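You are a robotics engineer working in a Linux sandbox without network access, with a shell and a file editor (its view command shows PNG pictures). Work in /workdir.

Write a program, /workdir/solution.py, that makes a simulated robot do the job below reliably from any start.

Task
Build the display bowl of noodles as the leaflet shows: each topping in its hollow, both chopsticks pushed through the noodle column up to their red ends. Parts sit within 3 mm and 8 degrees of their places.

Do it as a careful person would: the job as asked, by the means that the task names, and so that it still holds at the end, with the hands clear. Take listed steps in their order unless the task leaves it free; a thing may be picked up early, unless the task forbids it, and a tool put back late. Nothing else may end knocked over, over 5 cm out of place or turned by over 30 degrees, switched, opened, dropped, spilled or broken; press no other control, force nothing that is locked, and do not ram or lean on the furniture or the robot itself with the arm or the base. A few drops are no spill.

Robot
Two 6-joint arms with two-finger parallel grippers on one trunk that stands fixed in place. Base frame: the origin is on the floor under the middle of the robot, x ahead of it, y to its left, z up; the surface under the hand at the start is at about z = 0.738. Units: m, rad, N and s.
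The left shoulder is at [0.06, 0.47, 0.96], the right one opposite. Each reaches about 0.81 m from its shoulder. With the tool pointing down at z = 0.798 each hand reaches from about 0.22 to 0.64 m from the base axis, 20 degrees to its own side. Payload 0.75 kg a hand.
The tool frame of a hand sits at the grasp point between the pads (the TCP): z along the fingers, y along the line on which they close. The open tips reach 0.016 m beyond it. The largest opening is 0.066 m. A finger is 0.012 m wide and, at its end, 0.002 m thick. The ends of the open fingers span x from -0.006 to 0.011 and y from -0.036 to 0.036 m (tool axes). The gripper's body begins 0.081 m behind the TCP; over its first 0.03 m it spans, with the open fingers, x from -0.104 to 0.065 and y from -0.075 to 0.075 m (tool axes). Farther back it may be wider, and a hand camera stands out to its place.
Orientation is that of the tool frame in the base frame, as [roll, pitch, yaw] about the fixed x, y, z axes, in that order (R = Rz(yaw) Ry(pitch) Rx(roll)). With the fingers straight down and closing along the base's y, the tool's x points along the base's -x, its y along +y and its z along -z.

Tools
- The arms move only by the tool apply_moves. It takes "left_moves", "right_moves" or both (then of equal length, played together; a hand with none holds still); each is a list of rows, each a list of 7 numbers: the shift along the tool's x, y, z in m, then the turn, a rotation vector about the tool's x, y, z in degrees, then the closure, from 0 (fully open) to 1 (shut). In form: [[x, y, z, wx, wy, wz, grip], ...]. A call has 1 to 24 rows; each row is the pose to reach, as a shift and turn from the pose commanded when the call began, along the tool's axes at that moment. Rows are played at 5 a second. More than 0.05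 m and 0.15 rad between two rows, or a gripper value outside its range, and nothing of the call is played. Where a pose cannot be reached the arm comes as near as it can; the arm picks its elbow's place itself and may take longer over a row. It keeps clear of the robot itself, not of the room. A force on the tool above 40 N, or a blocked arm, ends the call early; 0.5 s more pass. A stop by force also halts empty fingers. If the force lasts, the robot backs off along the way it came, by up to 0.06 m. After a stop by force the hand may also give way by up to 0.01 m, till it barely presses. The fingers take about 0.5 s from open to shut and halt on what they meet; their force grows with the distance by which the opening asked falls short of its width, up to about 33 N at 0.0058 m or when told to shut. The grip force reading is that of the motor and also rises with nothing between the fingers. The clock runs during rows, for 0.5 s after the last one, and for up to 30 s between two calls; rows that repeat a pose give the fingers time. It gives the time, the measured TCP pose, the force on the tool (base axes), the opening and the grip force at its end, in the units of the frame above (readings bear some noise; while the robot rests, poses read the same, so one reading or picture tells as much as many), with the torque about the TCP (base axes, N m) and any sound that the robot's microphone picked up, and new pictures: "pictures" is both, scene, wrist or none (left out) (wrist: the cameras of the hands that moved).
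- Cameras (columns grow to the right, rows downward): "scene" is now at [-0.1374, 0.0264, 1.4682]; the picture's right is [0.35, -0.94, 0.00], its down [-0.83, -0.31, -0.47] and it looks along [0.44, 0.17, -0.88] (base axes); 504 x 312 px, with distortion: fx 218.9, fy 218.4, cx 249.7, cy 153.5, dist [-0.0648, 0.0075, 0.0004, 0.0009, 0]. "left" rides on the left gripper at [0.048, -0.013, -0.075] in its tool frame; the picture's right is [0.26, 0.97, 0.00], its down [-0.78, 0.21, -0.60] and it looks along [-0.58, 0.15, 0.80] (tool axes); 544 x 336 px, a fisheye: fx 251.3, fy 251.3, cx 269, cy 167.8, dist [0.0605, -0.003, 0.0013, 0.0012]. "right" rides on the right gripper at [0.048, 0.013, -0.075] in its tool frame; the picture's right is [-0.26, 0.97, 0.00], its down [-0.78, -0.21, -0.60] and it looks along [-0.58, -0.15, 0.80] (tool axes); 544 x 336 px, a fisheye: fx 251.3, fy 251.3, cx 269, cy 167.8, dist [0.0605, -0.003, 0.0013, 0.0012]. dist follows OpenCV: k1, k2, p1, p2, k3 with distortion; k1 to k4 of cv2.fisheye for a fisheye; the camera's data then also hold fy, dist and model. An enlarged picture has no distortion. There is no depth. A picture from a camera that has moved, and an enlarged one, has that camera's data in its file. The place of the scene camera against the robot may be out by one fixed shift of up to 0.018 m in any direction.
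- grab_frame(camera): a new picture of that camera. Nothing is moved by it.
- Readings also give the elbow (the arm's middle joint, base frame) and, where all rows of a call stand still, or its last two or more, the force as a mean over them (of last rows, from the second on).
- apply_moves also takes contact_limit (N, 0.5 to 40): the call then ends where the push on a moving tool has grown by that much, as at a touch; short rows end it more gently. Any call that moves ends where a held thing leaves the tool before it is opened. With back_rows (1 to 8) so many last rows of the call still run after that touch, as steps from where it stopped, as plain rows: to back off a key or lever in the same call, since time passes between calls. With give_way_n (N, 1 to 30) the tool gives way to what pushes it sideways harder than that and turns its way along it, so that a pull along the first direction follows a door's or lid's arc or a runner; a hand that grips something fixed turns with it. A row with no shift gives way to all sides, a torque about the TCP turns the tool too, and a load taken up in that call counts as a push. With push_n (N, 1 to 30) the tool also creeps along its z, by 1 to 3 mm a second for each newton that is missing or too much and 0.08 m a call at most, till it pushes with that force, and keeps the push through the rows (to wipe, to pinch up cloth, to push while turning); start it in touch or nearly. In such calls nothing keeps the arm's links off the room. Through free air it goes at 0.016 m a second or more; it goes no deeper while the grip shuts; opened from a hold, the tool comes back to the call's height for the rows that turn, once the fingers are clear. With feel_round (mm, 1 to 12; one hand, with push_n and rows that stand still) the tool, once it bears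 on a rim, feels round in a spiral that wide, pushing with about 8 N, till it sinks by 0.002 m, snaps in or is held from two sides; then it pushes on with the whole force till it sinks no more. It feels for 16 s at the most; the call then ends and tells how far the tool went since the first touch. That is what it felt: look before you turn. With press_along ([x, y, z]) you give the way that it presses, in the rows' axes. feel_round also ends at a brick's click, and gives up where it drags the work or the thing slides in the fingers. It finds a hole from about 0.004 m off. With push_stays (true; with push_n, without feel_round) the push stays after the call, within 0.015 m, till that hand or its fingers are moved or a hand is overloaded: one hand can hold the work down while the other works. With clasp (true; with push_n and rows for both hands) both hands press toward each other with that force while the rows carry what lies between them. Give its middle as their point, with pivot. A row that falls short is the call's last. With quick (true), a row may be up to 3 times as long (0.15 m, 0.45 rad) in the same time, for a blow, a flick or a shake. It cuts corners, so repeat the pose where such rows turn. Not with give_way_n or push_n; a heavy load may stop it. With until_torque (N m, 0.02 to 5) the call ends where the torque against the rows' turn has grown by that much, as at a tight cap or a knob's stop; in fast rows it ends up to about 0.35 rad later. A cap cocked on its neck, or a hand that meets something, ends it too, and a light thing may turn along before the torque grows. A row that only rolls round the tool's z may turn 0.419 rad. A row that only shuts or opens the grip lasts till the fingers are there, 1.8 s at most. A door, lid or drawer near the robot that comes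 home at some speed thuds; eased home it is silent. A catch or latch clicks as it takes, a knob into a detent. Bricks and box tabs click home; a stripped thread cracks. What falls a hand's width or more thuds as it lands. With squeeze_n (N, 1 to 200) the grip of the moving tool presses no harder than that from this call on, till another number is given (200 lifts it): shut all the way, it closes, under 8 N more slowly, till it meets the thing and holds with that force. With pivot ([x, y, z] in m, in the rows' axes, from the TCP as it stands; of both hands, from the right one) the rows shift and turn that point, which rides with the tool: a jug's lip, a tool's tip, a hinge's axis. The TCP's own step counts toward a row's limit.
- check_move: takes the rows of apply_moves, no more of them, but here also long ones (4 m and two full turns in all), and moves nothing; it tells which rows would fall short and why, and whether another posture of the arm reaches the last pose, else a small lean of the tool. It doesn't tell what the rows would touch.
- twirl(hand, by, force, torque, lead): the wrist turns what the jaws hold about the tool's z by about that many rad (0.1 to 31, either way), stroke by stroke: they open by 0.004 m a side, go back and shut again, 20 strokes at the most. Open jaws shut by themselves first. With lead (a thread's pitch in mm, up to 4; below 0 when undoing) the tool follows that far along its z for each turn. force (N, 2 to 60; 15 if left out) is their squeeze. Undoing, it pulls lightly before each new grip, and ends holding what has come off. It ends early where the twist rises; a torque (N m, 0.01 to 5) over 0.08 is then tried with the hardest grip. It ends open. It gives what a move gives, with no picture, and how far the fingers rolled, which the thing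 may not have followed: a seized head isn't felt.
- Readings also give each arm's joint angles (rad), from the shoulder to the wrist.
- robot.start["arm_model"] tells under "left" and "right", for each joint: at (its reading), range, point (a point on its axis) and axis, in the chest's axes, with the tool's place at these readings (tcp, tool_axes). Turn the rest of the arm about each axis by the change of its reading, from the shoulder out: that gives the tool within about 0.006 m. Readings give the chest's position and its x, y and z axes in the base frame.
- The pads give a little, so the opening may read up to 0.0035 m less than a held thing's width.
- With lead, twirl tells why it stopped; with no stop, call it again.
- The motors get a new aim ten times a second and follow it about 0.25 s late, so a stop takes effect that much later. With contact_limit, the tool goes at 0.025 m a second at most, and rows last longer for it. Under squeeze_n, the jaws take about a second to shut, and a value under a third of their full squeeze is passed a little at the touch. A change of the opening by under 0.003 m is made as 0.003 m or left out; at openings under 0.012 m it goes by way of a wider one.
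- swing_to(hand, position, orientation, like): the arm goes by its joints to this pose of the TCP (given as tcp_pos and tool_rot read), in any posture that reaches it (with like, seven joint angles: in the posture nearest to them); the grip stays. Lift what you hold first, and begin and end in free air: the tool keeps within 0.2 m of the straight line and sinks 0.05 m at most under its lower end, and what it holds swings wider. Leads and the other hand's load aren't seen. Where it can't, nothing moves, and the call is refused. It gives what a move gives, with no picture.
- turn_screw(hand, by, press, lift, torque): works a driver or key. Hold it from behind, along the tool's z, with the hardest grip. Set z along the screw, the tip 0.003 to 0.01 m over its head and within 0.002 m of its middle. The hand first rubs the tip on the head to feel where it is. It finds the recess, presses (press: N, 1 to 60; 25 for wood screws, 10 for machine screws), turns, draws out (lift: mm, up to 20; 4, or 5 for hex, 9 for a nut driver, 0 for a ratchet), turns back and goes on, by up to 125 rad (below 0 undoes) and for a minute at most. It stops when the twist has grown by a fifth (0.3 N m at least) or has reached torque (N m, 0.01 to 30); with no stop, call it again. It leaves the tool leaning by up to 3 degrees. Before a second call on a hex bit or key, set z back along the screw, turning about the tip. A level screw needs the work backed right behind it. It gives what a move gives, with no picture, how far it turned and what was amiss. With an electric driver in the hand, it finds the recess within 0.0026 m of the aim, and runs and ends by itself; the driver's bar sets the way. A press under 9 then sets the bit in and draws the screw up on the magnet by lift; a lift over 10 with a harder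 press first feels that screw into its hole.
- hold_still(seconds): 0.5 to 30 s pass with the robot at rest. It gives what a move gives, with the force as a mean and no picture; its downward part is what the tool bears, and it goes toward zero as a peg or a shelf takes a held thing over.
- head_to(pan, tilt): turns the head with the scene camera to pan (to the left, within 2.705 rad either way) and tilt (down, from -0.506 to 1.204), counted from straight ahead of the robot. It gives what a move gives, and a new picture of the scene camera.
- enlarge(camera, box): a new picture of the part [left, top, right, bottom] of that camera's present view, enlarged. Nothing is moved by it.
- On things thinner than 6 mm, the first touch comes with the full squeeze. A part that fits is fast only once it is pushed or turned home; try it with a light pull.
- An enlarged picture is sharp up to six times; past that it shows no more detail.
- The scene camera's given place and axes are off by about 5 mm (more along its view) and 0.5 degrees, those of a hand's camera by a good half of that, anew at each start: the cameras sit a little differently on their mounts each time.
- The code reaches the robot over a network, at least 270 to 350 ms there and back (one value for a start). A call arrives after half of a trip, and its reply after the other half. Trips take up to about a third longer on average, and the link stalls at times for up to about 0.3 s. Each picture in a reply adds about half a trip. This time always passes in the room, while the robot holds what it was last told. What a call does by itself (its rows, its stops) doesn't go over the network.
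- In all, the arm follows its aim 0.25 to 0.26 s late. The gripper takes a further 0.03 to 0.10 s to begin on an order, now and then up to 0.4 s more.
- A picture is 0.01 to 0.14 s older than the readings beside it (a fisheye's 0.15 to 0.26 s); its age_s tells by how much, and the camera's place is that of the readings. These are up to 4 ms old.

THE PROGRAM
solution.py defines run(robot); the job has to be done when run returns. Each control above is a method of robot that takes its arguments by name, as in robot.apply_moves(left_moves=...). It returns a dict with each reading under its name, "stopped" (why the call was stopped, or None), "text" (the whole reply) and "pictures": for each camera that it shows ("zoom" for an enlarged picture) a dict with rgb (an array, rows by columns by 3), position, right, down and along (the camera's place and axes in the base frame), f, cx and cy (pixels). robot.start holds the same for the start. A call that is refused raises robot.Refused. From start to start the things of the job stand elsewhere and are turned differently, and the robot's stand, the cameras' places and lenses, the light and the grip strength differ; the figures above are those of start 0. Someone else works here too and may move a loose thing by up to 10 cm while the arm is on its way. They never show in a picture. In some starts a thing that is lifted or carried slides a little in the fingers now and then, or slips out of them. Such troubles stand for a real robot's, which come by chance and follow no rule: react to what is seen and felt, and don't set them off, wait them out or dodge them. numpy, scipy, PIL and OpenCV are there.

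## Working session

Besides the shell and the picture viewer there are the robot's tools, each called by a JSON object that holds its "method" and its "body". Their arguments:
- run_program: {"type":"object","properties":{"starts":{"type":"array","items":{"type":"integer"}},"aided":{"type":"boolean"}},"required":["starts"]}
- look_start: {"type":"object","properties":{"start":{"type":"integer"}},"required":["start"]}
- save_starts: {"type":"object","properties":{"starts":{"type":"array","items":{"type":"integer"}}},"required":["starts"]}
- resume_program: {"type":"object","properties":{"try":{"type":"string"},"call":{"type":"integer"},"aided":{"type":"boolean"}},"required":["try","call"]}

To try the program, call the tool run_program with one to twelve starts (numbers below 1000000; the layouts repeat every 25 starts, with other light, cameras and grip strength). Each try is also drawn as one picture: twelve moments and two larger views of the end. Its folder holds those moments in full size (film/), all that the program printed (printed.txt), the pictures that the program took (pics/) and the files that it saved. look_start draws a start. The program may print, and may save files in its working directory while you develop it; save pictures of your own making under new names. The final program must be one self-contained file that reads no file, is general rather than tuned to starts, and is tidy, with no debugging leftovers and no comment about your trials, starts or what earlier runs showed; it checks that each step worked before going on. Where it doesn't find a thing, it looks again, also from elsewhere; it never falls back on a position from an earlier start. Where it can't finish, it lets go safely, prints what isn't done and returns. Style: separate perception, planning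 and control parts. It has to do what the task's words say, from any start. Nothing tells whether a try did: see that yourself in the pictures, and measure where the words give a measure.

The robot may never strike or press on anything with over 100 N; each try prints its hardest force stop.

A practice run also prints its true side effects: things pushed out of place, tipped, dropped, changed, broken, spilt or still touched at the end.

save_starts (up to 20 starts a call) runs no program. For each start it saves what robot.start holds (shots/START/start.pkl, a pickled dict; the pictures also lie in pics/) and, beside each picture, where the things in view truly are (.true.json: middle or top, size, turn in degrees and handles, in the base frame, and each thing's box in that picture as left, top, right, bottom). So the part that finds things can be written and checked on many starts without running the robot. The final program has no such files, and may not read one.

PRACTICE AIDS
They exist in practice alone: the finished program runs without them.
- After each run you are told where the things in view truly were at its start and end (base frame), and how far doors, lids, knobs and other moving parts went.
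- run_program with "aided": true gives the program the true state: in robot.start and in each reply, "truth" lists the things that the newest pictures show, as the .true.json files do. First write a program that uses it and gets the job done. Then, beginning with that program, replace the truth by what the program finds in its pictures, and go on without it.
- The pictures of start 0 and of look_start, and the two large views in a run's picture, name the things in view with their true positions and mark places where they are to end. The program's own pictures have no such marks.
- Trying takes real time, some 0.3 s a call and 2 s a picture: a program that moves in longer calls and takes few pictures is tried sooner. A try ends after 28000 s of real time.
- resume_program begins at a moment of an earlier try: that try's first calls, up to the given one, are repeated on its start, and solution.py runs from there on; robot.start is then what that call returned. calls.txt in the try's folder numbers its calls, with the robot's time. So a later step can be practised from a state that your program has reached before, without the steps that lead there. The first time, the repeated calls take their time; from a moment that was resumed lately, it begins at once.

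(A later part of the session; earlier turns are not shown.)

{"method": "run_program", "body": {"starts": [20,21,22,23,24,67,68,69,75,80,85,86]}}

```text
start 20: the program ran to its end; ended at 674 s after 664 calls; force stops 0; side effects: none; picture: runs/036_start20/film.png
truly, at the start (base frame, m): red display bowl middle [0.477, 0.151, 0.79], turned -85.0 degrees; plastic pork slice middle [0.321, 0.374, 0.756], turned -54.0 degrees; plastic pork slice middle [0.4, 0.492, 0.756], turned 138.0 degrees; plastic pork slice middle [0.291, 0.572, 0.756], turned 25.0 degrees; plastic egg half middle [0.664, 0.118, 0.757], turned -7.0 degrees; plastic egg half middle [0.519, 0.591, 0.757], turned 108.0 degrees; plastic fish cake middle [0.597, 0.382, 0.756], turned -43.0 degrees; plastic fish cake middle [0.682, 0.264, 0.756], turned 63.0 degrees; plastic mushroom middle [0.495, 0.345, 0.758], turned -102.0 degrees; plastic sweetcorn heap middle [0.553, -0.043, 0.756], turned 138.0 degrees; plastic butter cube middle [0.621, -0.013, 0.756], turned 171.0 degrees; plastic spring onion heap middle [0.463, -0.182, 0.756], turned 35.0 degrees; plastic bamboo shoot middle [0.347, -0.283, 0.756], turned 110.0 degrees; plastic bamboo shoot middle [0.687, -0.101, 0.756], turned 104.0 degrees; plastic seaweed sheet middle [0.687, 0.358, 0.786], turned -88.0 degrees; plastic seaweed sheet middle [0.684, 0.438, 0.786], turned -88.0 degrees
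truly, at the end (base frame, m): red display bowl middle [0.359, 0.017, 0.79], turned -84.0 degrees; plastic pork slice middle [0.321, 0.374, 0.756], turned -54.0 degrees; plastic pork slice middle [0.4, 0.492, 0.756], turned 138.0 degrees; plastic pork slice middle [0.291, 0.572, 0.756], turned 25.0 degrees; plastic egg half middle [0.664, 0.118, 0.757], turned -7.0 degrees; plastic egg half middle [0.519, 0.591, 0.757], turned 108.0 degrees; plastic fish cake middle [0.597, 0.382, 0.756], turned -43.0 degrees; plastic fish cake middle [0.682, 0.264, 0.756], turned 63.0 degrees; plastic mushroom middle [0.495, 0.345, 0.758], turned -102.0 degrees; plastic sweetcorn heap middle [0.553, -0.043, 0.756], turned 138.0 degrees; plastic butter cube middle [0.621, -0.013, 0.756], turned 171.0 degrees; plastic spring onion heap middle [0.463, -0.182, 0.756], turned 35.0 degrees; plastic bamboo shoot middle [0.414, 0.045, 0.822], turned -174.0 degrees; plastic bamboo shoot middle [0.687, -0.101, 0.756], turned 104.0 degrees; plastic seaweed sheet middle [0.687, 0.358, 0.786], turned -88.0 degrees; plastic seaweed sheet middle [0.684, 0.438, 0.786], turned -88.0 degrees
en as it lies.
Looking again: the bamboo shoot cannot be taken as it lies.
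Looking again: the bamboo shoot cannot be taken as it lies.
Looking again: the bamboo shoot cannot be taken as it lies.
Looking again: the bamboo shoot cannot be taken as it lies.
Looking again: the bamboo shoot cannot be taken as it lies.
Looking again: the bamboo shoot cannot be taken as it lies.
Looking again: the bamboo shoot cannot be taken as it lies.
Looking again: the bamboo shoot cannot be taken as it lies.
Looking again: the bamboo shoot cannot be taken as it lies.
Looking again: the bamboo shoot cannot be taken as it lies.
Looking again: the bamboo shoot cannot be taken as it lies.
Looking again: the bamboo shoot cannot be taken as it lies.
Looking again: the bamboo shoot cannot be taken as it lies.
Looking again: the bamboo shoot cannot be taken as it lies.
Looking again: the bamboo shoot cannot be taken as it lies.
Looking again: the bamboo shoot cannot be taken as it lies.
Looking again: the bamboo shoot cannot be taken as it lies.
Looking again: the bamboo shoot cannot be taken as it lies.
Looking again: the bamboo shoot cannot be taken as it lies.
Looking again: the bamboo shoot cannot be taken as it lies.
Looking again: the bamboo shoot cannot be taken as it lies.
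Looking again: the bamboo shoot cannot be taken as it lies.
Looking again: the bamboo shoot cannot be taken as it lies.
Looking again: the bamboo shoot cannot be taken as it lies.
Looking again: the bamboo shoot cannot be taken as it lies.
Looking again: the bamboo shoot cannot be taken as it lies.
Looking again: the bamboo shoot cannot be taken as it lies.
Looking again: the bamboo shoot cannot be taken as it lies.
Looking again: the bamboo shoot cannot be taken as it lies.
Looking again: the bamboo shoot cannot be taken as it lies.
Looking again: the bamboo shoot cannot be taken as it lies.
Looking again: the bamboo shoot cannot be taken as it lies.
Looking again: the bamboo shoot cannot be taken as it lies.
Looking again: the bamboo shoot cannot be taken as it lies.
Looking again: the bamboo shoot cannot be taken as it lies.
Looking again: the bamboo shoot cannot be taken as it lies.
Looking again: the bamboo shoot cannot be taken as it lies.
Stopped: the parts do not stay in their places.
Not done: fish cake, fish cake, bamboo shoot, egg half, egg half, pork slice, pork slice, pork slice, sweetcorn, spring onion, mushroom, seaweed sheet, seaweed sheet, noodle column, butter cube, chopstick, chopstick.

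start 21: the program ran to its end; ended at 1378 s after 641 calls; force stops 0; side effects: none; picture: runs/036_start21/film.png
truly, at the start (base frame, m): red display bowl middle [0.403, 0.105, 0.78], turned 162.0 degrees; plastic pork slice middle [0.417, 0.399, 0.746], turned 173.0 degrees; plastic pork slice middle [0.467, 0.466, 0.746], turned 15.0 degrees; plastic pork slice middle [0.556, 0.577, 0.746], turned 49.0 degrees; plastic egg half middle [0.626, 0.199, 0.747], turned -79.0 degrees; plastic egg half middle [0.373, 0.55, 0.747], turned -80.0 degrees; plastic fish cake middle [0.43, 0.302, 0.746], turned 42.0 degrees; plastic mushroom middle [0.362, 0.323, 0.748], turned -97.0 degrees; plastic sweetcorn heap middle [0.498, -0.121, 0.746], turned 177.0 degrees; plastic butter cube middle [0.265, -0.319, 0.746], turned -27.0 degrees; plastic spring onion heap middle [0.312, -0.203, 0.746], turned -49.0 degrees; plastic bamboo shoot middle [0.638, -0.103, 0.746], turned 171.0 degrees; plastic bamboo shoot middle [0.298, -0.132, 0.746], turned -94.0 degrees; plastic seaweed sheet middle [0.588, 0.312, 0.776], turned -92.0 degrees; plastic seaweed sheet middle [0.59, 0.392, 0.776], turned -92.0 degrees; plastic noodle column middle [0.363, -0.118, 0.803], turned 57.0 degrees
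truly, at the end (base frame, m): red display bowl middle [0.351, 0.029, 0.78], turned -97.0 degrees; plastic pork slice middle [0.368, 0.114, 0.812], turned 142.0 degrees; plastic pork slice middle [0.304, 0.103, 0.812], turned -39.0 degrees; plastic pork slice middle [0.266, 0.049, 0.812], turned -21.0 degrees; plastic egg half middle [0.274, -0.011, 0.813], turned 27.0 degrees; plastic egg half middle [0.309, -0.046, 0.813], turned 62.0 degrees; plastic fish cake middle [0.318, 0.013, 0.812], turned -2.0 degrees; plastic fish cake middle [0.326, 0.059, 0.812], turned 24.0 degrees; plastic mushroom middle [0.419, 0.085, 0.814], turned -114.0 degrees; plastic sweetcorn heap middle [0.366, -0.058, 0.812], turned -171.0 degrees; plastic butter cube middle [0.366, -0.057, 0.823], turned 9.0 degrees; plastic spring onion heap middle [0.406, -0.03, 0.812], turned -47.0 degrees; plastic bamboo shoot middle [0.408, 0.014, 0.812], turned 173.0 degrees; plastic bamboo shoot middle [0.411, 0.043, 0.812], turned 173.0 degrees; plastic seaweed sheet middle [0.45, 0.044, 0.824], turned -81.0 degrees; plastic seaweed sheet middle [0.443, -0.011, 0.824], turned 66.0 degrees
Looking again: left hand out of reach, approached as far as the arm can.
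Done: all parts sit in their places.

start 22: the program ran to its end; ended at 1317 s after 614 calls; force stops 0; side effects: none; picture: runs/036_start22/film.png
truly, at the start (base frame, m): red display bowl middle [0.55, 0.008, 0.788], turned -92.0 degrees; plastic pork slice middle [0.441, 0.494, 0.753], turned 159.0 degrees; plastic pork slice middle [0.561, 0.486, 0.753], turned -108.0 degrees; plastic pork slice middle [0.337, 0.467, 0.753], turned 112.0 degrees; plastic egg half middle [0.411, 0.353, 0.754], turned -171.0 degrees; plastic egg half middle [0.594, 0.391, 0.754], turned 41.0 degrees; plastic fish cake middle [0.693, 0.181, 0.753], turned -97.0 degrees; plastic fish cake middle [0.33, 0.213, 0.753], turned -17.0 degrees; plastic mushroom middle [0.331, 0.131, 0.756], turned 180.0 degrees; plastic sweetcorn heap middle [0.625, -0.176, 0.753], turned 1.0 degrees; plastic butter cube middle [0.692, -0.22, 0.753], turned 19.0 degrees; plastic spring onion heap middle [0.349, -0.087, 0.753], turned -174.0 degrees; plastic bamboo shoot middle [0.347, -0.195, 0.754], turned 12.0 degrees; plastic bamboo shoot middle [0.304, -0.347, 0.754], turned -87.0 degrees; plastic seaweed sheet middle [0.564, 0.225, 0.783], turned -82.0 degrees; plastic seaweed sheet middle [0.553, 0.304, 0.783], turned -82.0 degrees
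truly, at the end (base frame, m): red display bowl middle [0.362, 0.032, 0.788], turned -86.0 degrees; plastic pork slice middle [0.276, 0.034, 0.819], turned 61.0 degrees; plastic pork slice middle [0.301, 0.094, 0.819], turned -143.0 degrees; plastic pork slice middle [0.362, 0.119, 0.819], turned -141.0 degrees; plastic egg half middle [0.296, -0.022, 0.82], turned 39.0 degrees; plastic egg half middle [0.338, -0.05, 0.82], turned 74.0 degrees; plastic fish cake middle [0.333, 0.056, 0.819], turned 123.0 degrees; plastic fish cake middle [0.334, 0.01, 0.819], turned -34.0 degrees; plastic mushroom middle [0.418, 0.101, 0.822], turned 167.0 degrees; plastic sweetcorn heap middle [0.395, -0.051, 0.819], turned -69.0 degrees; plastic butter cube middle [0.396, -0.051, 0.83], turned 111.0 degrees; plastic spring onion heap middle [0.429, -0.015, 0.819], turned 54.0 degrees; plastic bamboo shoot middle [0.421, 0.029, 0.82], turned 4.0 degrees; plastic bamboo shoot middle [0.419, 0.059, 0.82], turned 4.0 degrees; plastic seaweed sheet middle [0.456, 0.067, 0.831], turned -70.0 degrees; plastic seaweed sheet middle [0.461, 0.012, 0.831], turned 78.0 degrees
Done: all parts sit in their places.

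start 23: the program ran to its end; ended at 1677 s after 839 calls; force stops 0; side effects: none; picture: runs/036_start23/film.png
truly, at the start (base frame, m): red display bowl middle [0.52, 0.186, 0.785], turned -85.0 degrees; plastic pork slice middle [0.429, 0.499, 0.751], turned -27.0 degrees; plastic pork slice middle [0.597, 0.68, 0.751], turned 27.0 degrees; plastic pork slice middle [0.303, 0.564, 0.751], turned 165.0 degrees; plastic egg half middle [0.33, 0.377, 0.752], turned 147.0 degrees; plastic egg half middle [0.716, 0.424, 0.752], turned 69.0 degrees; plastic fish cake middle [0.541, 0.408, 0.751], turned -93.0 degrees; plastic fish cake middle [0.368, 0.589, 0.751], turned 173.0 degrees; plastic mushroom middle [0.33, 0.283, 0.753], turned -156.0 degrees; plastic sweetcorn heap middle [0.504, -0.006, 0.75], turned 79.0 degrees; plastic butter cube middle [0.415, -0.027, 0.75], turned -176.0 degrees; plastic spring onion heap middle [0.459, -0.082, 0.75], turned 45.0 degrees; plastic bamboo shoot middle [0.457, -0.153, 0.751], turned -135.0 degrees; plastic bamboo shoot middle [0.508, -0.28, 0.751], turned 31.0 degrees; plastic seaweed sheet middle [0.611, 0.455, 0.78], turned -75.0 degrees; plastic seaweed sheet middle [0.59, 0.532, 0.78], turned -75.0 degrees
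truly, at the end (base frame, m): red display bowl middle [0.399, 0.035, 0.785], turned -81.0 degrees; plastic pork slice middle [0.391, 0.122, 0.817], turned -112.0 degrees; plastic pork slice middle [0.311, 0.031, 0.816], turned 112.0 degrees; plastic pork slice middle [0.333, 0.092, 0.817], turned 88.0 degrees; plastic egg half middle [0.381, -0.049, 0.817], turned 78.0 degrees; plastic egg half middle [0.337, -0.025, 0.817], turned 43.0 degrees; plastic fish cake middle [0.367, 0.056, 0.817], turned -142.0 degrees; plastic fish cake middle [0.372, 0.011, 0.817], turned 83.0 degrees; plastic mushroom middle [0.448, 0.109, 0.819], turned -164.0 degrees; plastic sweetcorn heap middle [0.439, -0.044, 0.816], turned 26.0 degrees; plastic butter cube middle [0.439, -0.043, 0.827], turned -154.0 degrees; plastic spring onion heap middle [0.468, -0.006, 0.817], turned -30.0 degrees; plastic bamboo shoot middle [0.452, 0.066, 0.817], turned -170.0 degrees; plastic bamboo shoot middle [0.457, 0.037, 0.817], turned -171.0 degrees; plastic seaweed sheet middle [0.489, 0.078, 0.828], turned 115.0 degrees; plastic seaweed sheet middle [0.497, 0.024, 0.829], turned -97.0 degrees
Looking again: the fingers met something at the rim.
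Looking again: stopped in row 5 (left hand): the held thing left the tool; the commanded pose is now the measured one.
Looking again: the egg half cannot be taken as it lies.
Done: all parts sit in their places.

start 24: the program ran to its end; ended at 1353 s after 638 calls; force stops 0; side effects: none; picture: runs/036_start24/film.png
truly, at the start (base frame, m): red display bowl middle [0.439, 0.097, 0.774], turned -97.0 degrees; plastic pork slice middle [0.333, 0.314, 0.739], turned -40.0 degrees; plastic pork slice middle [0.739, 0.457, 0.739], turned -82.0 degrees; plastic pork slice middle [0.427, 0.424, 0.739], turned 77.0 degrees; plastic egg half middle [0.622, 0.091, 0.74], turned -70.0 degrees; plastic egg half middle [0.507, 0.418, 0.74], turned 42.0 degrees; plastic fish cake middle [0.372, 0.528, 0.739], turned -8.0 degrees; plastic fish cake middle [0.4, 0.295, 0.739], turned -25.0 degrees; plastic mushroom middle [0.495, 0.29, 0.742], turned -107.0 degrees; plastic sweetcorn heap middle [0.605, -0.014, 0.739], turned -87.0 degrees; plastic butter cube middle [0.265, 0.026, 0.739], turned 50.0 degrees; plastic spring onion heap middle [0.367, -0.289, 0.739], turned -27.0 degrees; plastic bamboo shoot middle [0.311, -0.074, 0.74], turned -66.0 degrees; plastic bamboo shoot middle [0.327, -0.136, 0.74], turned 122.0 degrees; plastic seaweed sheet middle [0.59, 0.284, 0.769], turned -101.0 degrees; plastic seaweed sheet middle [0.605, 0.363, 0.769], turned -101.0 degrees
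truly, at the end (base frame, m): red display bowl middle [0.342, 0.021, 0.774], turned -89.0 degrees; plastic pork slice middle [0.255, 0.029, 0.805], turned -79.0 degrees; plastic pork slice middle [0.347, 0.108, 0.805], turned 60.0 degrees; plastic pork slice middle [0.285, 0.087, 0.805], turned -31.0 degrees; plastic egg half middle [0.273, -0.029, 0.806], turned 36.0 degrees; plastic egg half middle [0.313, -0.06, 0.806], turned 70.0 degrees; plastic fish cake middle [0.314, 0.046, 0.805], turned -67.0 degrees; plastic fish cake middle [0.313, 0.001, 0.805], turned -83.0 degrees; plastic mushroom middle [0.402, 0.087, 0.808], turned -129.0 degrees; plastic sweetcorn heap middle [0.37, -0.063, 0.805], turned -162.0 degrees; plastic butter cube middle [0.37, -0.063, 0.816], turned -162.0 degrees; plastic spring onion heap middle [0.405, -0.03, 0.805], turned -128.0 degrees; plastic bamboo shoot middle [0.4, 0.044, 0.806], turned 1.0 degrees; plastic bamboo shoot middle [0.4, 0.015, 0.806], turned 0.0 degrees; plastic seaweed sheet middle [0.438, 0.05, 0.817], turned -73.0 degrees; plastic seaweed sheet middle [0.439, -0.004, 0.817], turned -105.0 degrees
Looking again: the egg half is not where it was.
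Looking again: the sweetcorn cannot be taken as it lies.
Looking again: the sweetcorn cannot be taken as it lies.
Done: all parts sit in their places.

start 67: the program ran to its end; ended at 1326 s after 619 calls; force stops 0; side effects: none; picture: runs/036_start67/film.png
truly, at the start (base frame, m): red display bowl middle [0.442, 0.088, 0.782], turned -90.0 degrees; plastic pork slice middle [0.325, 0.387, 0.747], turned 66.0 degrees; plastic pork slice middle [0.483, 0.469, 0.747], turned 115.0 degrees; plastic pork slice middle [0.263, 0.477, 0.747], turned -5.0 degrees; plastic egg half middle [0.411, 0.349, 0.748], turned -14.0 degrees; plastic egg half middle [0.667, 0.33, 0.748], turned 52.0 degrees; plastic fish cake middle [0.402, 0.412, 0.747], turned 129.0 degrees; plastic fish cake middle [0.33, 0.526, 0.747], turned 133.0 degrees; plastic mushroom middle [0.57, 0.512, 0.75], turned 150.0 degrees; plastic sweetcorn heap middle [0.369, -0.292, 0.747], turned -7.0 degrees; plastic butter cube middle [0.578, -0.081, 0.747], turned 113.0 degrees; plastic spring onion heap middle [0.356, -0.119, 0.747], turned 179.0 degrees; plastic bamboo shoot middle [0.449, -0.094, 0.748], turned 129.0 degrees; plastic bamboo shoot middle [0.252, 0.076, 0.748], turned -32.0 degrees; plastic seaweed sheet middle [0.529, 0.309, 0.777], turned -86.0 degrees; plastic seaweed sheet middle [0.523, 0.388, 0.777], turned -86.0 degrees
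truly, at the end (base frame, m): red display bowl middle [0.346, 0.044, 0.782], turned -80.0 degrees; plastic pork slice middle [0.337, 0.131, 0.813], turned 1.0 degrees; plastic pork slice middle [0.259, 0.038, 0.813], turned 22.0 degrees; plastic pork slice middle [0.279, 0.1, 0.813], turned -67.0 degrees; plastic egg half middle [0.33, -0.04, 0.814], turned 80.0 degrees; plastic egg half middle [0.285, -0.017, 0.814], turned 45.0 degrees; plastic fish cake middle [0.313, 0.065, 0.813], turned 62.0 degrees; plastic fish cake middle [0.32, 0.019, 0.813], turned 62.0 degrees; plastic mushroom middle [0.394, 0.119, 0.816], turned 91.0 degrees; plastic sweetcorn heap middle [0.387, -0.034, 0.813], turned 117.0 degrees; plastic butter cube middle [0.387, -0.033, 0.824], turned -153.0 degrees; plastic spring onion heap middle [0.416, 0.004, 0.813], turned 60.0 degrees; plastic bamboo shoot middle [0.404, 0.047, 0.814], turned 10.0 degrees; plastic bamboo shoot middle [0.399, 0.077, 0.814], turned 10.0 degrees; plastic seaweed sheet middle [0.444, 0.034, 0.825], turned 84.0 degrees; plastic seaweed sheet middle [0.434, 0.088, 0.825], turned -64.0 degrees
Done: all parts sit in their places.

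start 68: the program ran to its end; ended at 1482 s after 674 calls; force stops 0; side effects: none; picture: runs/036_start68/film.png
truly, at the start (base frame, m): red display bowl middle [0.502, -0.007, 0.786], turned -93.0 degrees; plastic pork slice middle [0.416, 0.364, 0.752], turned -99.0 degrees; plastic pork slice middle [0.332, 0.238, 0.752], turned 164.0 degrees; plastic pork slice middle [0.414, 0.447, 0.752], turned -29.0 degrees; plastic egg half middle [0.31, -0.1, 0.753], turned -159.0 degrees; plastic egg half middle [0.684, 0.279, 0.753], turned -109.0 degrees; plastic fish cake middle [0.304, 0.106, 0.752], turned 31.0 degrees; plastic fish cake middle [0.31, 0.008, 0.752], turned 169.0 degrees; plastic mushroom middle [0.6, 0.377, 0.754], turned -114.0 degrees; plastic sweetcorn heap middle [0.382, -0.324, 0.752], turned -123.0 degrees; plastic butter cube middle [0.451, -0.197, 0.752], turned 162.0 degrees; plastic spring onion heap middle [0.297, -0.422, 0.752], turned 28.0 degrees; plastic bamboo shoot middle [0.638, -0.311, 0.752], turned -4.0 degrees; plastic bamboo shoot middle [0.313, -0.334, 0.752], turned 125.0 degrees; plastic seaweed sheet middle [0.577, 0.195, 0.782], turned -74.0 degrees; plastic seaweed sheet middle [0.555, 0.272, 0.782], turned -74.0 degrees
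truly, at the end (base frame, m): red display bowl middle [0.361, 0.01, 0.786], turned -80.0 degrees; plastic pork slice middle [0.294, 0.065, 0.818], turned -134.0 degrees; plastic pork slice middle [0.35, 0.097, 0.818], turned 137.0 degrees; plastic pork slice middle [0.274, 0.004, 0.818], turned -92.0 degrees; plastic egg half middle [0.345, -0.074, 0.819], turned 80.0 degrees; plastic egg half middle [0.3, -0.051, 0.819], turned 45.0 degrees; plastic fish cake middle [0.329, 0.031, 0.818], turned 17.0 degrees; plastic fish cake middle [0.334, -0.015, 0.818], turned 82.0 degrees; plastic mushroom middle [0.409, 0.085, 0.82], turned -142.0 degrees; plastic sweetcorn heap middle [0.402, -0.068, 0.818], turned -63.0 degrees; plastic butter cube middle [0.402, -0.068, 0.829], turned -153.0 degrees; plastic spring onion heap middle [0.431, -0.029, 0.818], turned 150.0 degrees; plastic bamboo shoot middle [0.414, 0.042, 0.818], turned 10.0 degrees; plastic bamboo shoot middle [0.419, 0.013, 0.818], turned 11.0 degrees; plastic seaweed sheet middle [0.459, 0.0, 0.83], turned -96.0 degrees; plastic seaweed sheet middle [0.449, 0.054, 0.83], turned 116.0 degrees
Looking again: the fingers met something at the egg half.
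Done: all parts sit in their places.

start 69: the program ran to its end; ended at 1193 s after 786 calls; force stops 0; side effects: none; picture: runs/036_start69/film.png
truly, at the start (base frame, m): red display bowl middle [0.415, 0.16, 0.78], turned -86.0 degrees; plastic pork slice middle [0.225, 0.516, 0.745], turned -86.0 degrees; plastic pork slice middle [0.236, 0.38, 0.745], turned 88.0 degrees; plastic pork slice middle [0.244, 0.653, 0.745], turned 23.0 degrees; plastic egg half middle [0.32, 0.482, 0.746], turned -44.0 degrees; plastic egg half middle [0.4, 0.631, 0.746], turned -3.0 degrees; plastic fish cake middle [0.216, 0.222, 0.745], turned -43.0 degrees; plastic fish cake middle [0.583, 0.262, 0.745], turned 6.0 degrees; plastic mushroom middle [0.392, 0.555, 0.748], turned 71.0 degrees; plastic sweetcorn heap middle [0.222, 0.148, 0.745], turned 149.0 degrees; plastic spring onion heap middle [0.319, -0.169, 0.745], turned 149.0 degrees; plastic bamboo shoot middle [0.247, -0.065, 0.746], turned -12.0 degrees; plastic bamboo shoot middle [0.334, -0.047, 0.746], turned -19.0 degrees; plastic seaweed sheet middle [0.477, 0.403, 0.775], turned -97.0 degrees; plastic seaweed sheet middle [0.486, 0.483, 0.775], turned -97.0 degrees; plastic noodle column middle [0.43, -0.319, 0.803], turned -149.0 degrees
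truly, at the end (base frame, m): red display bowl middle [0.316, 0.098, 0.78], turned -86.0 degrees; plastic pork slice middle [0.316, 0.184, 0.811], turned -140.0 degrees; plastic pork slice middle [0.229, 0.1, 0.811], turned 60.0 degrees; plastic pork slice middle [0.256, 0.159, 0.811], turned -26.0 degrees; plastic egg half middle [0.25, 0.043, 0.812], turned 39.0 degrees; plastic egg half middle [0.293, 0.015, 0.812], turned 73.0 degrees; plastic fish cake middle [0.288, 0.076, 0.811], turned -79.0 degrees; plastic fish cake middle [0.287, 0.122, 0.811], turned 10.0 degrees; plastic mushroom middle [0.372, 0.167, 0.814], turned 10.0 degrees; plastic sweetcorn heap middle [0.349, 0.015, 0.811], turned 111.0 degrees; plastic butter cube middle [0.589, 0.15, 0.745], turned 77.0 degrees; plastic spring onion heap middle [0.382, 0.051, 0.811], turned 145.0 degrees; plastic bamboo shoot middle [0.375, 0.094, 0.812], turned -175.0 degrees; plastic bamboo shoot middle [0.373, 0.125, 0.812], turned -176.0 degrees; plastic seaweed sheet middle [0.477, 0.403, 0.775], turned -97.0 degrees; plastic seaweed sheet middle [0.486, 0.483, 0.775], turned -97.0 degrees
Looking again: the butter cube cannot be taken as it lies.
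Looking again: the butter cube cannot be taken as it lies.
Looking again: the butter cube cannot be taken as it lies.
Looking again: the butter cube cannot be taken as it lies.
Looking again: the butter cube cannot be taken as it lies.
Looking again: the butter cube cannot be taken as it lies.
Looking again: the butter cube cannot be taken as it lies.
Looking again: the butter cube cannot be taken as it lies.
Looking again: the butter cube cannot be taken as it lies.
Looking again: the butter cube cannot be taken as it lies.
Looking again: the butter cube cannot be taken as it lies.
Looking again: the butter cube cannot be taken as it lies.
Looking again: the butter cube cannot be taken as it lies.
Looking again: the butter cube cannot be taken as it lies.
Looking again: the butter cube cannot be taken as it lies.
Looking again: the butter cube cannot be taken as it lies.
Looking again: the butter cube cannot be taken as it lies.
Looking again: the butter cube cannot be taken as it lies.
Looking again: the butter cube cannot be taken as it lies.
Looking again: the butter cube cannot be taken as it lies.
Looking again: the butter cube cannot be taken as it lies.
Looking again: the butter cube cannot be taken as it lies.
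Looking again: the butter cube cannot be taken as it lies.
Looking again: the butter cube cannot be taken as it lies.
Looking again: the butter cube cannot be taken as it lies.
Looking again: the butter cube cannot be taken as it lies.
Looking again: the butter cube cannot be taken as it lies.
Looking again: the butter cube cannot be taken as it lies.
Looking again: the butter cube cannot be taken as it lies.
Looking again: the butter cube cannot be taken as it lies.
Looking again: the butter cube cannot be taken as it lies.
Looking again: the butter cube cannot be taken as it lies.
Looking again: the butter cube cannot be taken as it lies.
Looking again: the butter cube cannot be taken as it lies.
Stopped: the parts do not stay in their places.
Not done: seaweed sheet, seaweed sheet, noodle column, butter cube, chopstick, chopstick.

start 75: the program ran to its end; ended at 1391 s after 619 calls; force stops 0; side effects: none; picture: runs/036_start75/film.png
truly, at the start (base frame, m): red display bowl middle [0.474, 0.082, 0.78], turned 80.0 degrees; plastic pork slice middle [0.301, 0.304, 0.746], turned -176.0 degrees; plastic pork slice middle [0.43, 0.374, 0.746], turned -58.0 degrees; plastic pork slice middle [0.286, 0.459, 0.746], turned -4.0 degrees; plastic egg half middle [0.451, 0.288, 0.747], turned 123.0 degrees; plastic egg half middle [0.454, 0.547, 0.747], turned 28.0 degrees; plastic fish cake middle [0.351, 0.423, 0.746], turned -89.0 degrees; plastic fish cake middle [0.386, 0.586, 0.746], turned -51.0 degrees; plastic mushroom middle [0.619, 0.395, 0.748], turned 133.0 degrees; plastic sweetcorn heap middle [0.241, -0.058, 0.746], turned 156.0 degrees; plastic butter cube middle [0.213, -0.284, 0.746], turned 86.0 degrees; plastic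 spring onion heap middle [0.303, -0.173, 0.746], turned 148.0 degrees; plastic bamboo shoot middle [0.252, 0.111, 0.746], turned -42.0 degrees; plastic bamboo shoot middle [0.388, -0.167, 0.746], turned -106.0 degrees; plastic seaweed sheet middle [0.525, 0.312, 0.776], turned -90.0 degrees; plastic seaweed sheet middle [0.524, 0.392, 0.776], turned -90.0 degrees
truly, at the end (base frame, m): red display bowl middle [0.361, 0.032, 0.78], turned -76.0 degrees; plastic pork slice middle [0.275, 0.02, 0.812], turned 159.0 degrees; plastic pork slice middle [0.291, 0.083, 0.812], turned -86.0 degrees; plastic pork slice middle [0.347, 0.118, 0.812], turned -40.0 degrees; plastic egg half middle [0.304, -0.033, 0.813], turned 49.0 degrees; plastic egg half middle [0.35, -0.054, 0.813], turned 83.0 degrees; plastic fish cake middle [0.328, 0.051, 0.812], turned -137.0 degrees; plastic fish cake middle [0.337, 0.005, 0.812], turned -138.0 degrees; plastic mushroom middle [0.405, 0.109, 0.814], turned 109.0 degrees; plastic sweetcorn heap middle [0.407, -0.043, 0.812], turned -149.0 degrees; plastic butter cube middle [0.407, -0.043, 0.823], turned -59.0 degrees; plastic spring onion heap middle [0.434, -0.003, 0.812], turned 154.0 degrees; plastic bamboo shoot middle [0.413, 0.068, 0.812], turned 14.0 degrees; plastic bamboo shoot middle [0.42, 0.039, 0.812], turned -166.0 degrees; plastic seaweed sheet middle [0.461, 0.029, 0.824], turned -92.0 degrees; plastic seaweed sheet middle [0.449, 0.083, 0.824], turned -60.0 degrees
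Looking again: the fingers did not get the pork slice.
Done: all parts sit in their places.

start 80: the program ran to its end; ended at 1388 s after 610 calls; force stops 0; side effects: none; picture: runs/036_start80/film.png
truly, at the start (base frame, m): red display bowl middle [0.469, -0.035, 0.778], turned -98.0 degrees; plastic pork slice middle [0.27, 0.151, 0.744], turned 79.0 degrees; plastic pork slice middle [0.414, 0.45, 0.744], turned 25.0 degrees; plastic pork slice middle [0.368, 0.259, 0.744], turned 129.0 degrees; plastic egg half middle [0.257, 0.084, 0.745], turned -171.0 degrees; plastic egg half middle [0.578, 0.338, 0.745], turned -80.0 degrees; plastic fish cake middle [0.621, 0.133, 0.744], turned -101.0 degrees; plastic fish cake middle [0.639, 0.257, 0.744], turned -87.0 degrees; plastic mushroom middle [0.374, 0.178, 0.746], turned 162.0 degrees; plastic sweetcorn heap middle [0.364, -0.374, 0.744], turned -163.0 degrees; plastic butter cube middle [0.281, -0.401, 0.744], turned 58.0 degrees; plastic spring onion heap middle [0.29, -0.215, 0.744], turned -110.0 degrees; plastic bamboo shoot middle [0.223, -0.214, 0.744], turned 135.0 degrees; plastic bamboo shoot middle [0.235, -0.327, 0.744], turned -43.0 degrees; plastic seaweed sheet middle [0.464, 0.191, 0.774], turned -110.0 degrees; plastic seaweed sheet middle [0.492, 0.266, 0.774], turned -110.0 degrees
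truly, at the end (base frame, m): red display bowl middle [0.343, 0.019, 0.778], turned -74.0 degrees; plastic pork slice middle [0.271, 0.068, 0.81], turned 74.0 degrees; plastic pork slice middle [0.257, 0.004, 0.81], turned -62.0 degrees; plastic pork slice middle [0.324, 0.104, 0.81], turned 142.0 degrees; plastic egg half middle [0.289, -0.048, 0.811], turned 51.0 degrees; plastic egg half middle [0.335, -0.067, 0.811], turned 85.0 degrees; plastic fish cake middle [0.308, 0.037, 0.81], turned -91.0 degrees; plastic fish cake middle [0.32, -0.009, 0.81], turned -90.0 degrees; plastic mushroom middle [0.383, 0.098, 0.812], turned 156.0 degrees; plastic sweetcorn heap middle [0.391, -0.056, 0.81], turned -147.0 degrees; plastic butter cube middle [0.391, -0.056, 0.821], turned -147.0 degrees; plastic spring onion heap middle [0.417, -0.014, 0.81], turned 66.0 degrees; plastic bamboo shoot middle [0.4, 0.027, 0.81], turned 16.0 degrees; plastic bamboo shoot middle [0.392, 0.057, 0.81], turned -164.0 degrees; plastic seaweed sheet middle [0.426, 0.071, 0.822], turned 122.0 degrees; plastic seaweed sheet middle [0.442, 0.019, 0.822], turned -90.0 degrees
Looking again: the fingers did not get the fish cake.
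Done: all parts sit in their places.

start 85: the program ran to its end; ended at 1237 s after 583 calls; force stops 0; side effects: none; picture: runs/036_start85/film.png
truly, at the start (base frame, m): red display bowl middle [0.506, 0.027, 0.774], turned -3.0 degrees; plastic pork slice middle [0.478, 0.409, 0.739], turned -113.0 degrees; plastic pork slice middle [0.318, 0.076, 0.739], turned -163.0 degrees; plastic pork slice middle [0.47, 0.526, 0.739], turned 42.0 degrees; plastic egg half middle [0.458, 0.233, 0.74], turned 96.0 degrees; plastic egg half middle [0.559, 0.407, 0.74], turned -137.0 degrees; plastic fish cake middle [0.684, 0.208, 0.739], turned 50.0 degrees; plastic fish cake middle [0.399, 0.349, 0.739], turned -90.0 degrees; plastic mushroom middle [0.541, 0.293, 0.742], turned -66.0 degrees; plastic sweetcorn heap middle [0.352, -0.151, 0.739], turned -37.0 degrees; plastic butter cube middle [0.303, 0.006, 0.739], turned -147.0 degrees; plastic spring onion heap middle [0.403, -0.398, 0.739], turned 44.0 degrees; plastic bamboo shoot middle [0.357, -0.268, 0.74], turned -57.0 degrees; plastic bamboo shoot middle [0.653, -0.334, 0.74], turned -127.0 degrees; plastic seaweed sheet middle [0.628, 0.308, 0.769], turned -103.0 degrees; plastic seaweed sheet middle [0.645, 0.386, 0.769], turned -103.0 degrees
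truly, at the end (base frame, m): red display bowl middle [0.372, 0.03, 0.774], turned -77.0 degrees; plastic pork slice middle [0.303, 0.081, 0.805], turned -153.0 degrees; plastic pork slice middle [0.287, 0.019, 0.805], turned 92.0 degrees; plastic pork slice middle [0.358, 0.115, 0.805], turned -18.0 degrees; plastic egg half middle [0.361, -0.056, 0.806], turned 82.0 degrees; plastic egg half middle [0.316, -0.035, 0.806], turned 48.0 degrees; plastic fish cake middle [0.339, 0.048, 0.805], turned -70.0 degrees; plastic fish cake middle [0.348, 0.003, 0.805], turned -138.0 degrees; plastic mushroom middle [0.417, 0.108, 0.808], turned -94.0 degrees; plastic sweetcorn heap middle [0.418, -0.046, 0.805], turned 30.0 degrees; plastic butter cube middle [0.418, -0.045, 0.816], turned 120.0 degrees; plastic spring onion heap middle [0.445, -0.006, 0.805], turned -117.0 degrees; plastic bamboo shoot middle [0.424, 0.065, 0.806], turned -167.0 degrees; plastic bamboo shoot middle [0.431, 0.036, 0.806], turned -168.0 degrees; plastic seaweed sheet middle [0.458, 0.078, 0.817], turned 119.0 degrees; plastic seaweed sheet middle [0.471, 0.025, 0.817], turned 87.0 degrees
Done: all parts sit in their places.

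start 86: the program ran to its end; ended at 1250 s after 573 calls; force stops 0; side effects: none; picture: runs/036_start86/film.png
truly, at the start (base frame, m): red display bowl middle [0.398, 0.034, 0.781], turned 91.0 degrees; plastic pork slice middle [0.625, 0.403, 0.747], turned -12.0 degrees; plastic pork slice middle [0.281, 0.359, 0.747], turned -18.0 degrees; plastic pork slice middle [0.538, 0.408, 0.747], turned -119.0 degrees; plastic egg half middle [0.332, 0.57, 0.748], turned 173.0 degrees; plastic egg half middle [0.591, 0.073, 0.748], turned 115.0 degrees; plastic fish cake middle [0.452, 0.354, 0.747], turned -81.0 degrees; plastic fish cake middle [0.251, 0.429, 0.747], turned -52.0 degrees; plastic mushroom middle [0.644, 0.271, 0.749], turned 87.0 degrees; plastic sweetcorn heap middle [0.352, -0.406, 0.746], turned -168.0 degrees; plastic butter cube middle [0.494, -0.411, 0.746], turned 23.0 degrees; plastic spring onion heap middle [0.294, -0.418, 0.746], turned 9.0 degrees; plastic bamboo shoot middle [0.327, -0.289, 0.747], turned -76.0 degrees; plastic bamboo shoot middle [0.461, -0.367, 0.747], turned 96.0 degrees; plastic seaweed sheet middle [0.521, 0.238, 0.776], turned -88.0 degrees; plastic seaweed sheet middle [0.519, 0.318, 0.776], turned -88.0 degrees
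truly, at the end (base frame, m): red display bowl middle [0.357, 0.047, 0.781], turned -77.0 degrees; plastic pork slice middle [0.288, 0.1, 0.813], turned -108.0 degrees; plastic pork slice middle [0.271, 0.037, 0.813], turned 50.0 degrees; plastic pork slice middle [0.344, 0.133, 0.813], turned -154.0 degrees; plastic egg half middle [0.345, -0.038, 0.813], turned 82.0 degrees; plastic egg half middle [0.299, -0.017, 0.813], turned 47.0 degrees; plastic fish cake middle [0.332, 0.021, 0.813], turned -115.0 degrees; plastic fish cake middle [0.324, 0.066, 0.813], turned -71.0 degrees; plastic mushroom middle [0.402, 0.124, 0.815], turned -117.0 degrees; plastic sweetcorn heap middle [0.401, -0.029, 0.812], turned -150.0 degrees; plastic butter cube middle [0.401, -0.029, 0.823], turned 30.0 degrees; plastic spring onion heap middle [0.429, 0.011, 0.813], turned 153.0 degrees; plastic bamboo shoot middle [0.409, 0.082, 0.813], turned -167.0 degrees; plastic seaweed sheet middle [0.456, 0.042, 0.824], turned -93.0 degrees; plastic seaweed sheet middle [0.445, 0.095, 0.824], turned 118.0 degrees; plastic noodle column middle [0.365, 0.05, 0.856], turned -77.0 degrees
Done: all parts sit in their places.
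```

```bash
cd /workdir
sort runs/036_start20/printed.txt | uniq -c; sort runs/036_start69/printed.txt | uniq -c; grep -n "cannot be taken" src/*.py; wc -l src/*.py
```

```text
     49 Looking again: the bamboo shoot cannot be taken as it lies.
      1 Not done: fish cake, fish cake, bamboo shoot, egg half, egg half, pork slice, pork slice, pork slice, sweetcorn, spring onion, mushroom, seaweed sheet, seaweed sheet, noodle column, butter cube, chopstick, chopstick.
      1 Stopped: the parts do not stay in their places.
     34 Looking again: the butter cube cannot be taken as it lies.
      1 Not done: seaweed sheet, seaweed sheet, noodle column, butter cube, chopstick, chopstick.
      1 Stopped: the parts do not stay in their places.
src/60_job.py:132:                why = 'cannot be taken as it lies' if parts else 'is not to be found'
src/60_job.py:145:            raise Trouble(f'the {transfer.thing.kind.name} cannot be taken as it lies')
    24 src/00_head.py
   193 src/10_geometry.py
    49 src/15_shape.py
   245 src/20_kit.py
    70 src/25_kinematics.py
    49 src/26_hand.py
   147 src/28_scene.py
   111 src/30_view.py
   142 src/32_edges.py
   160 src/34_bowl.py
   241 src/36_table.py
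   142 src/37_fallen.py
   258 src/38_eyes.py
    77 src/39_calibration.py
   132 src/40_room.py
   267 src/42_transfers.py
    89 src/44_strokes.py
    52 src/46_entries.py
   158 src/50_arm.py
   404 src/55_hands.py
   154 src/60_job.py
    14 src/90_run.py
  3178 total
```

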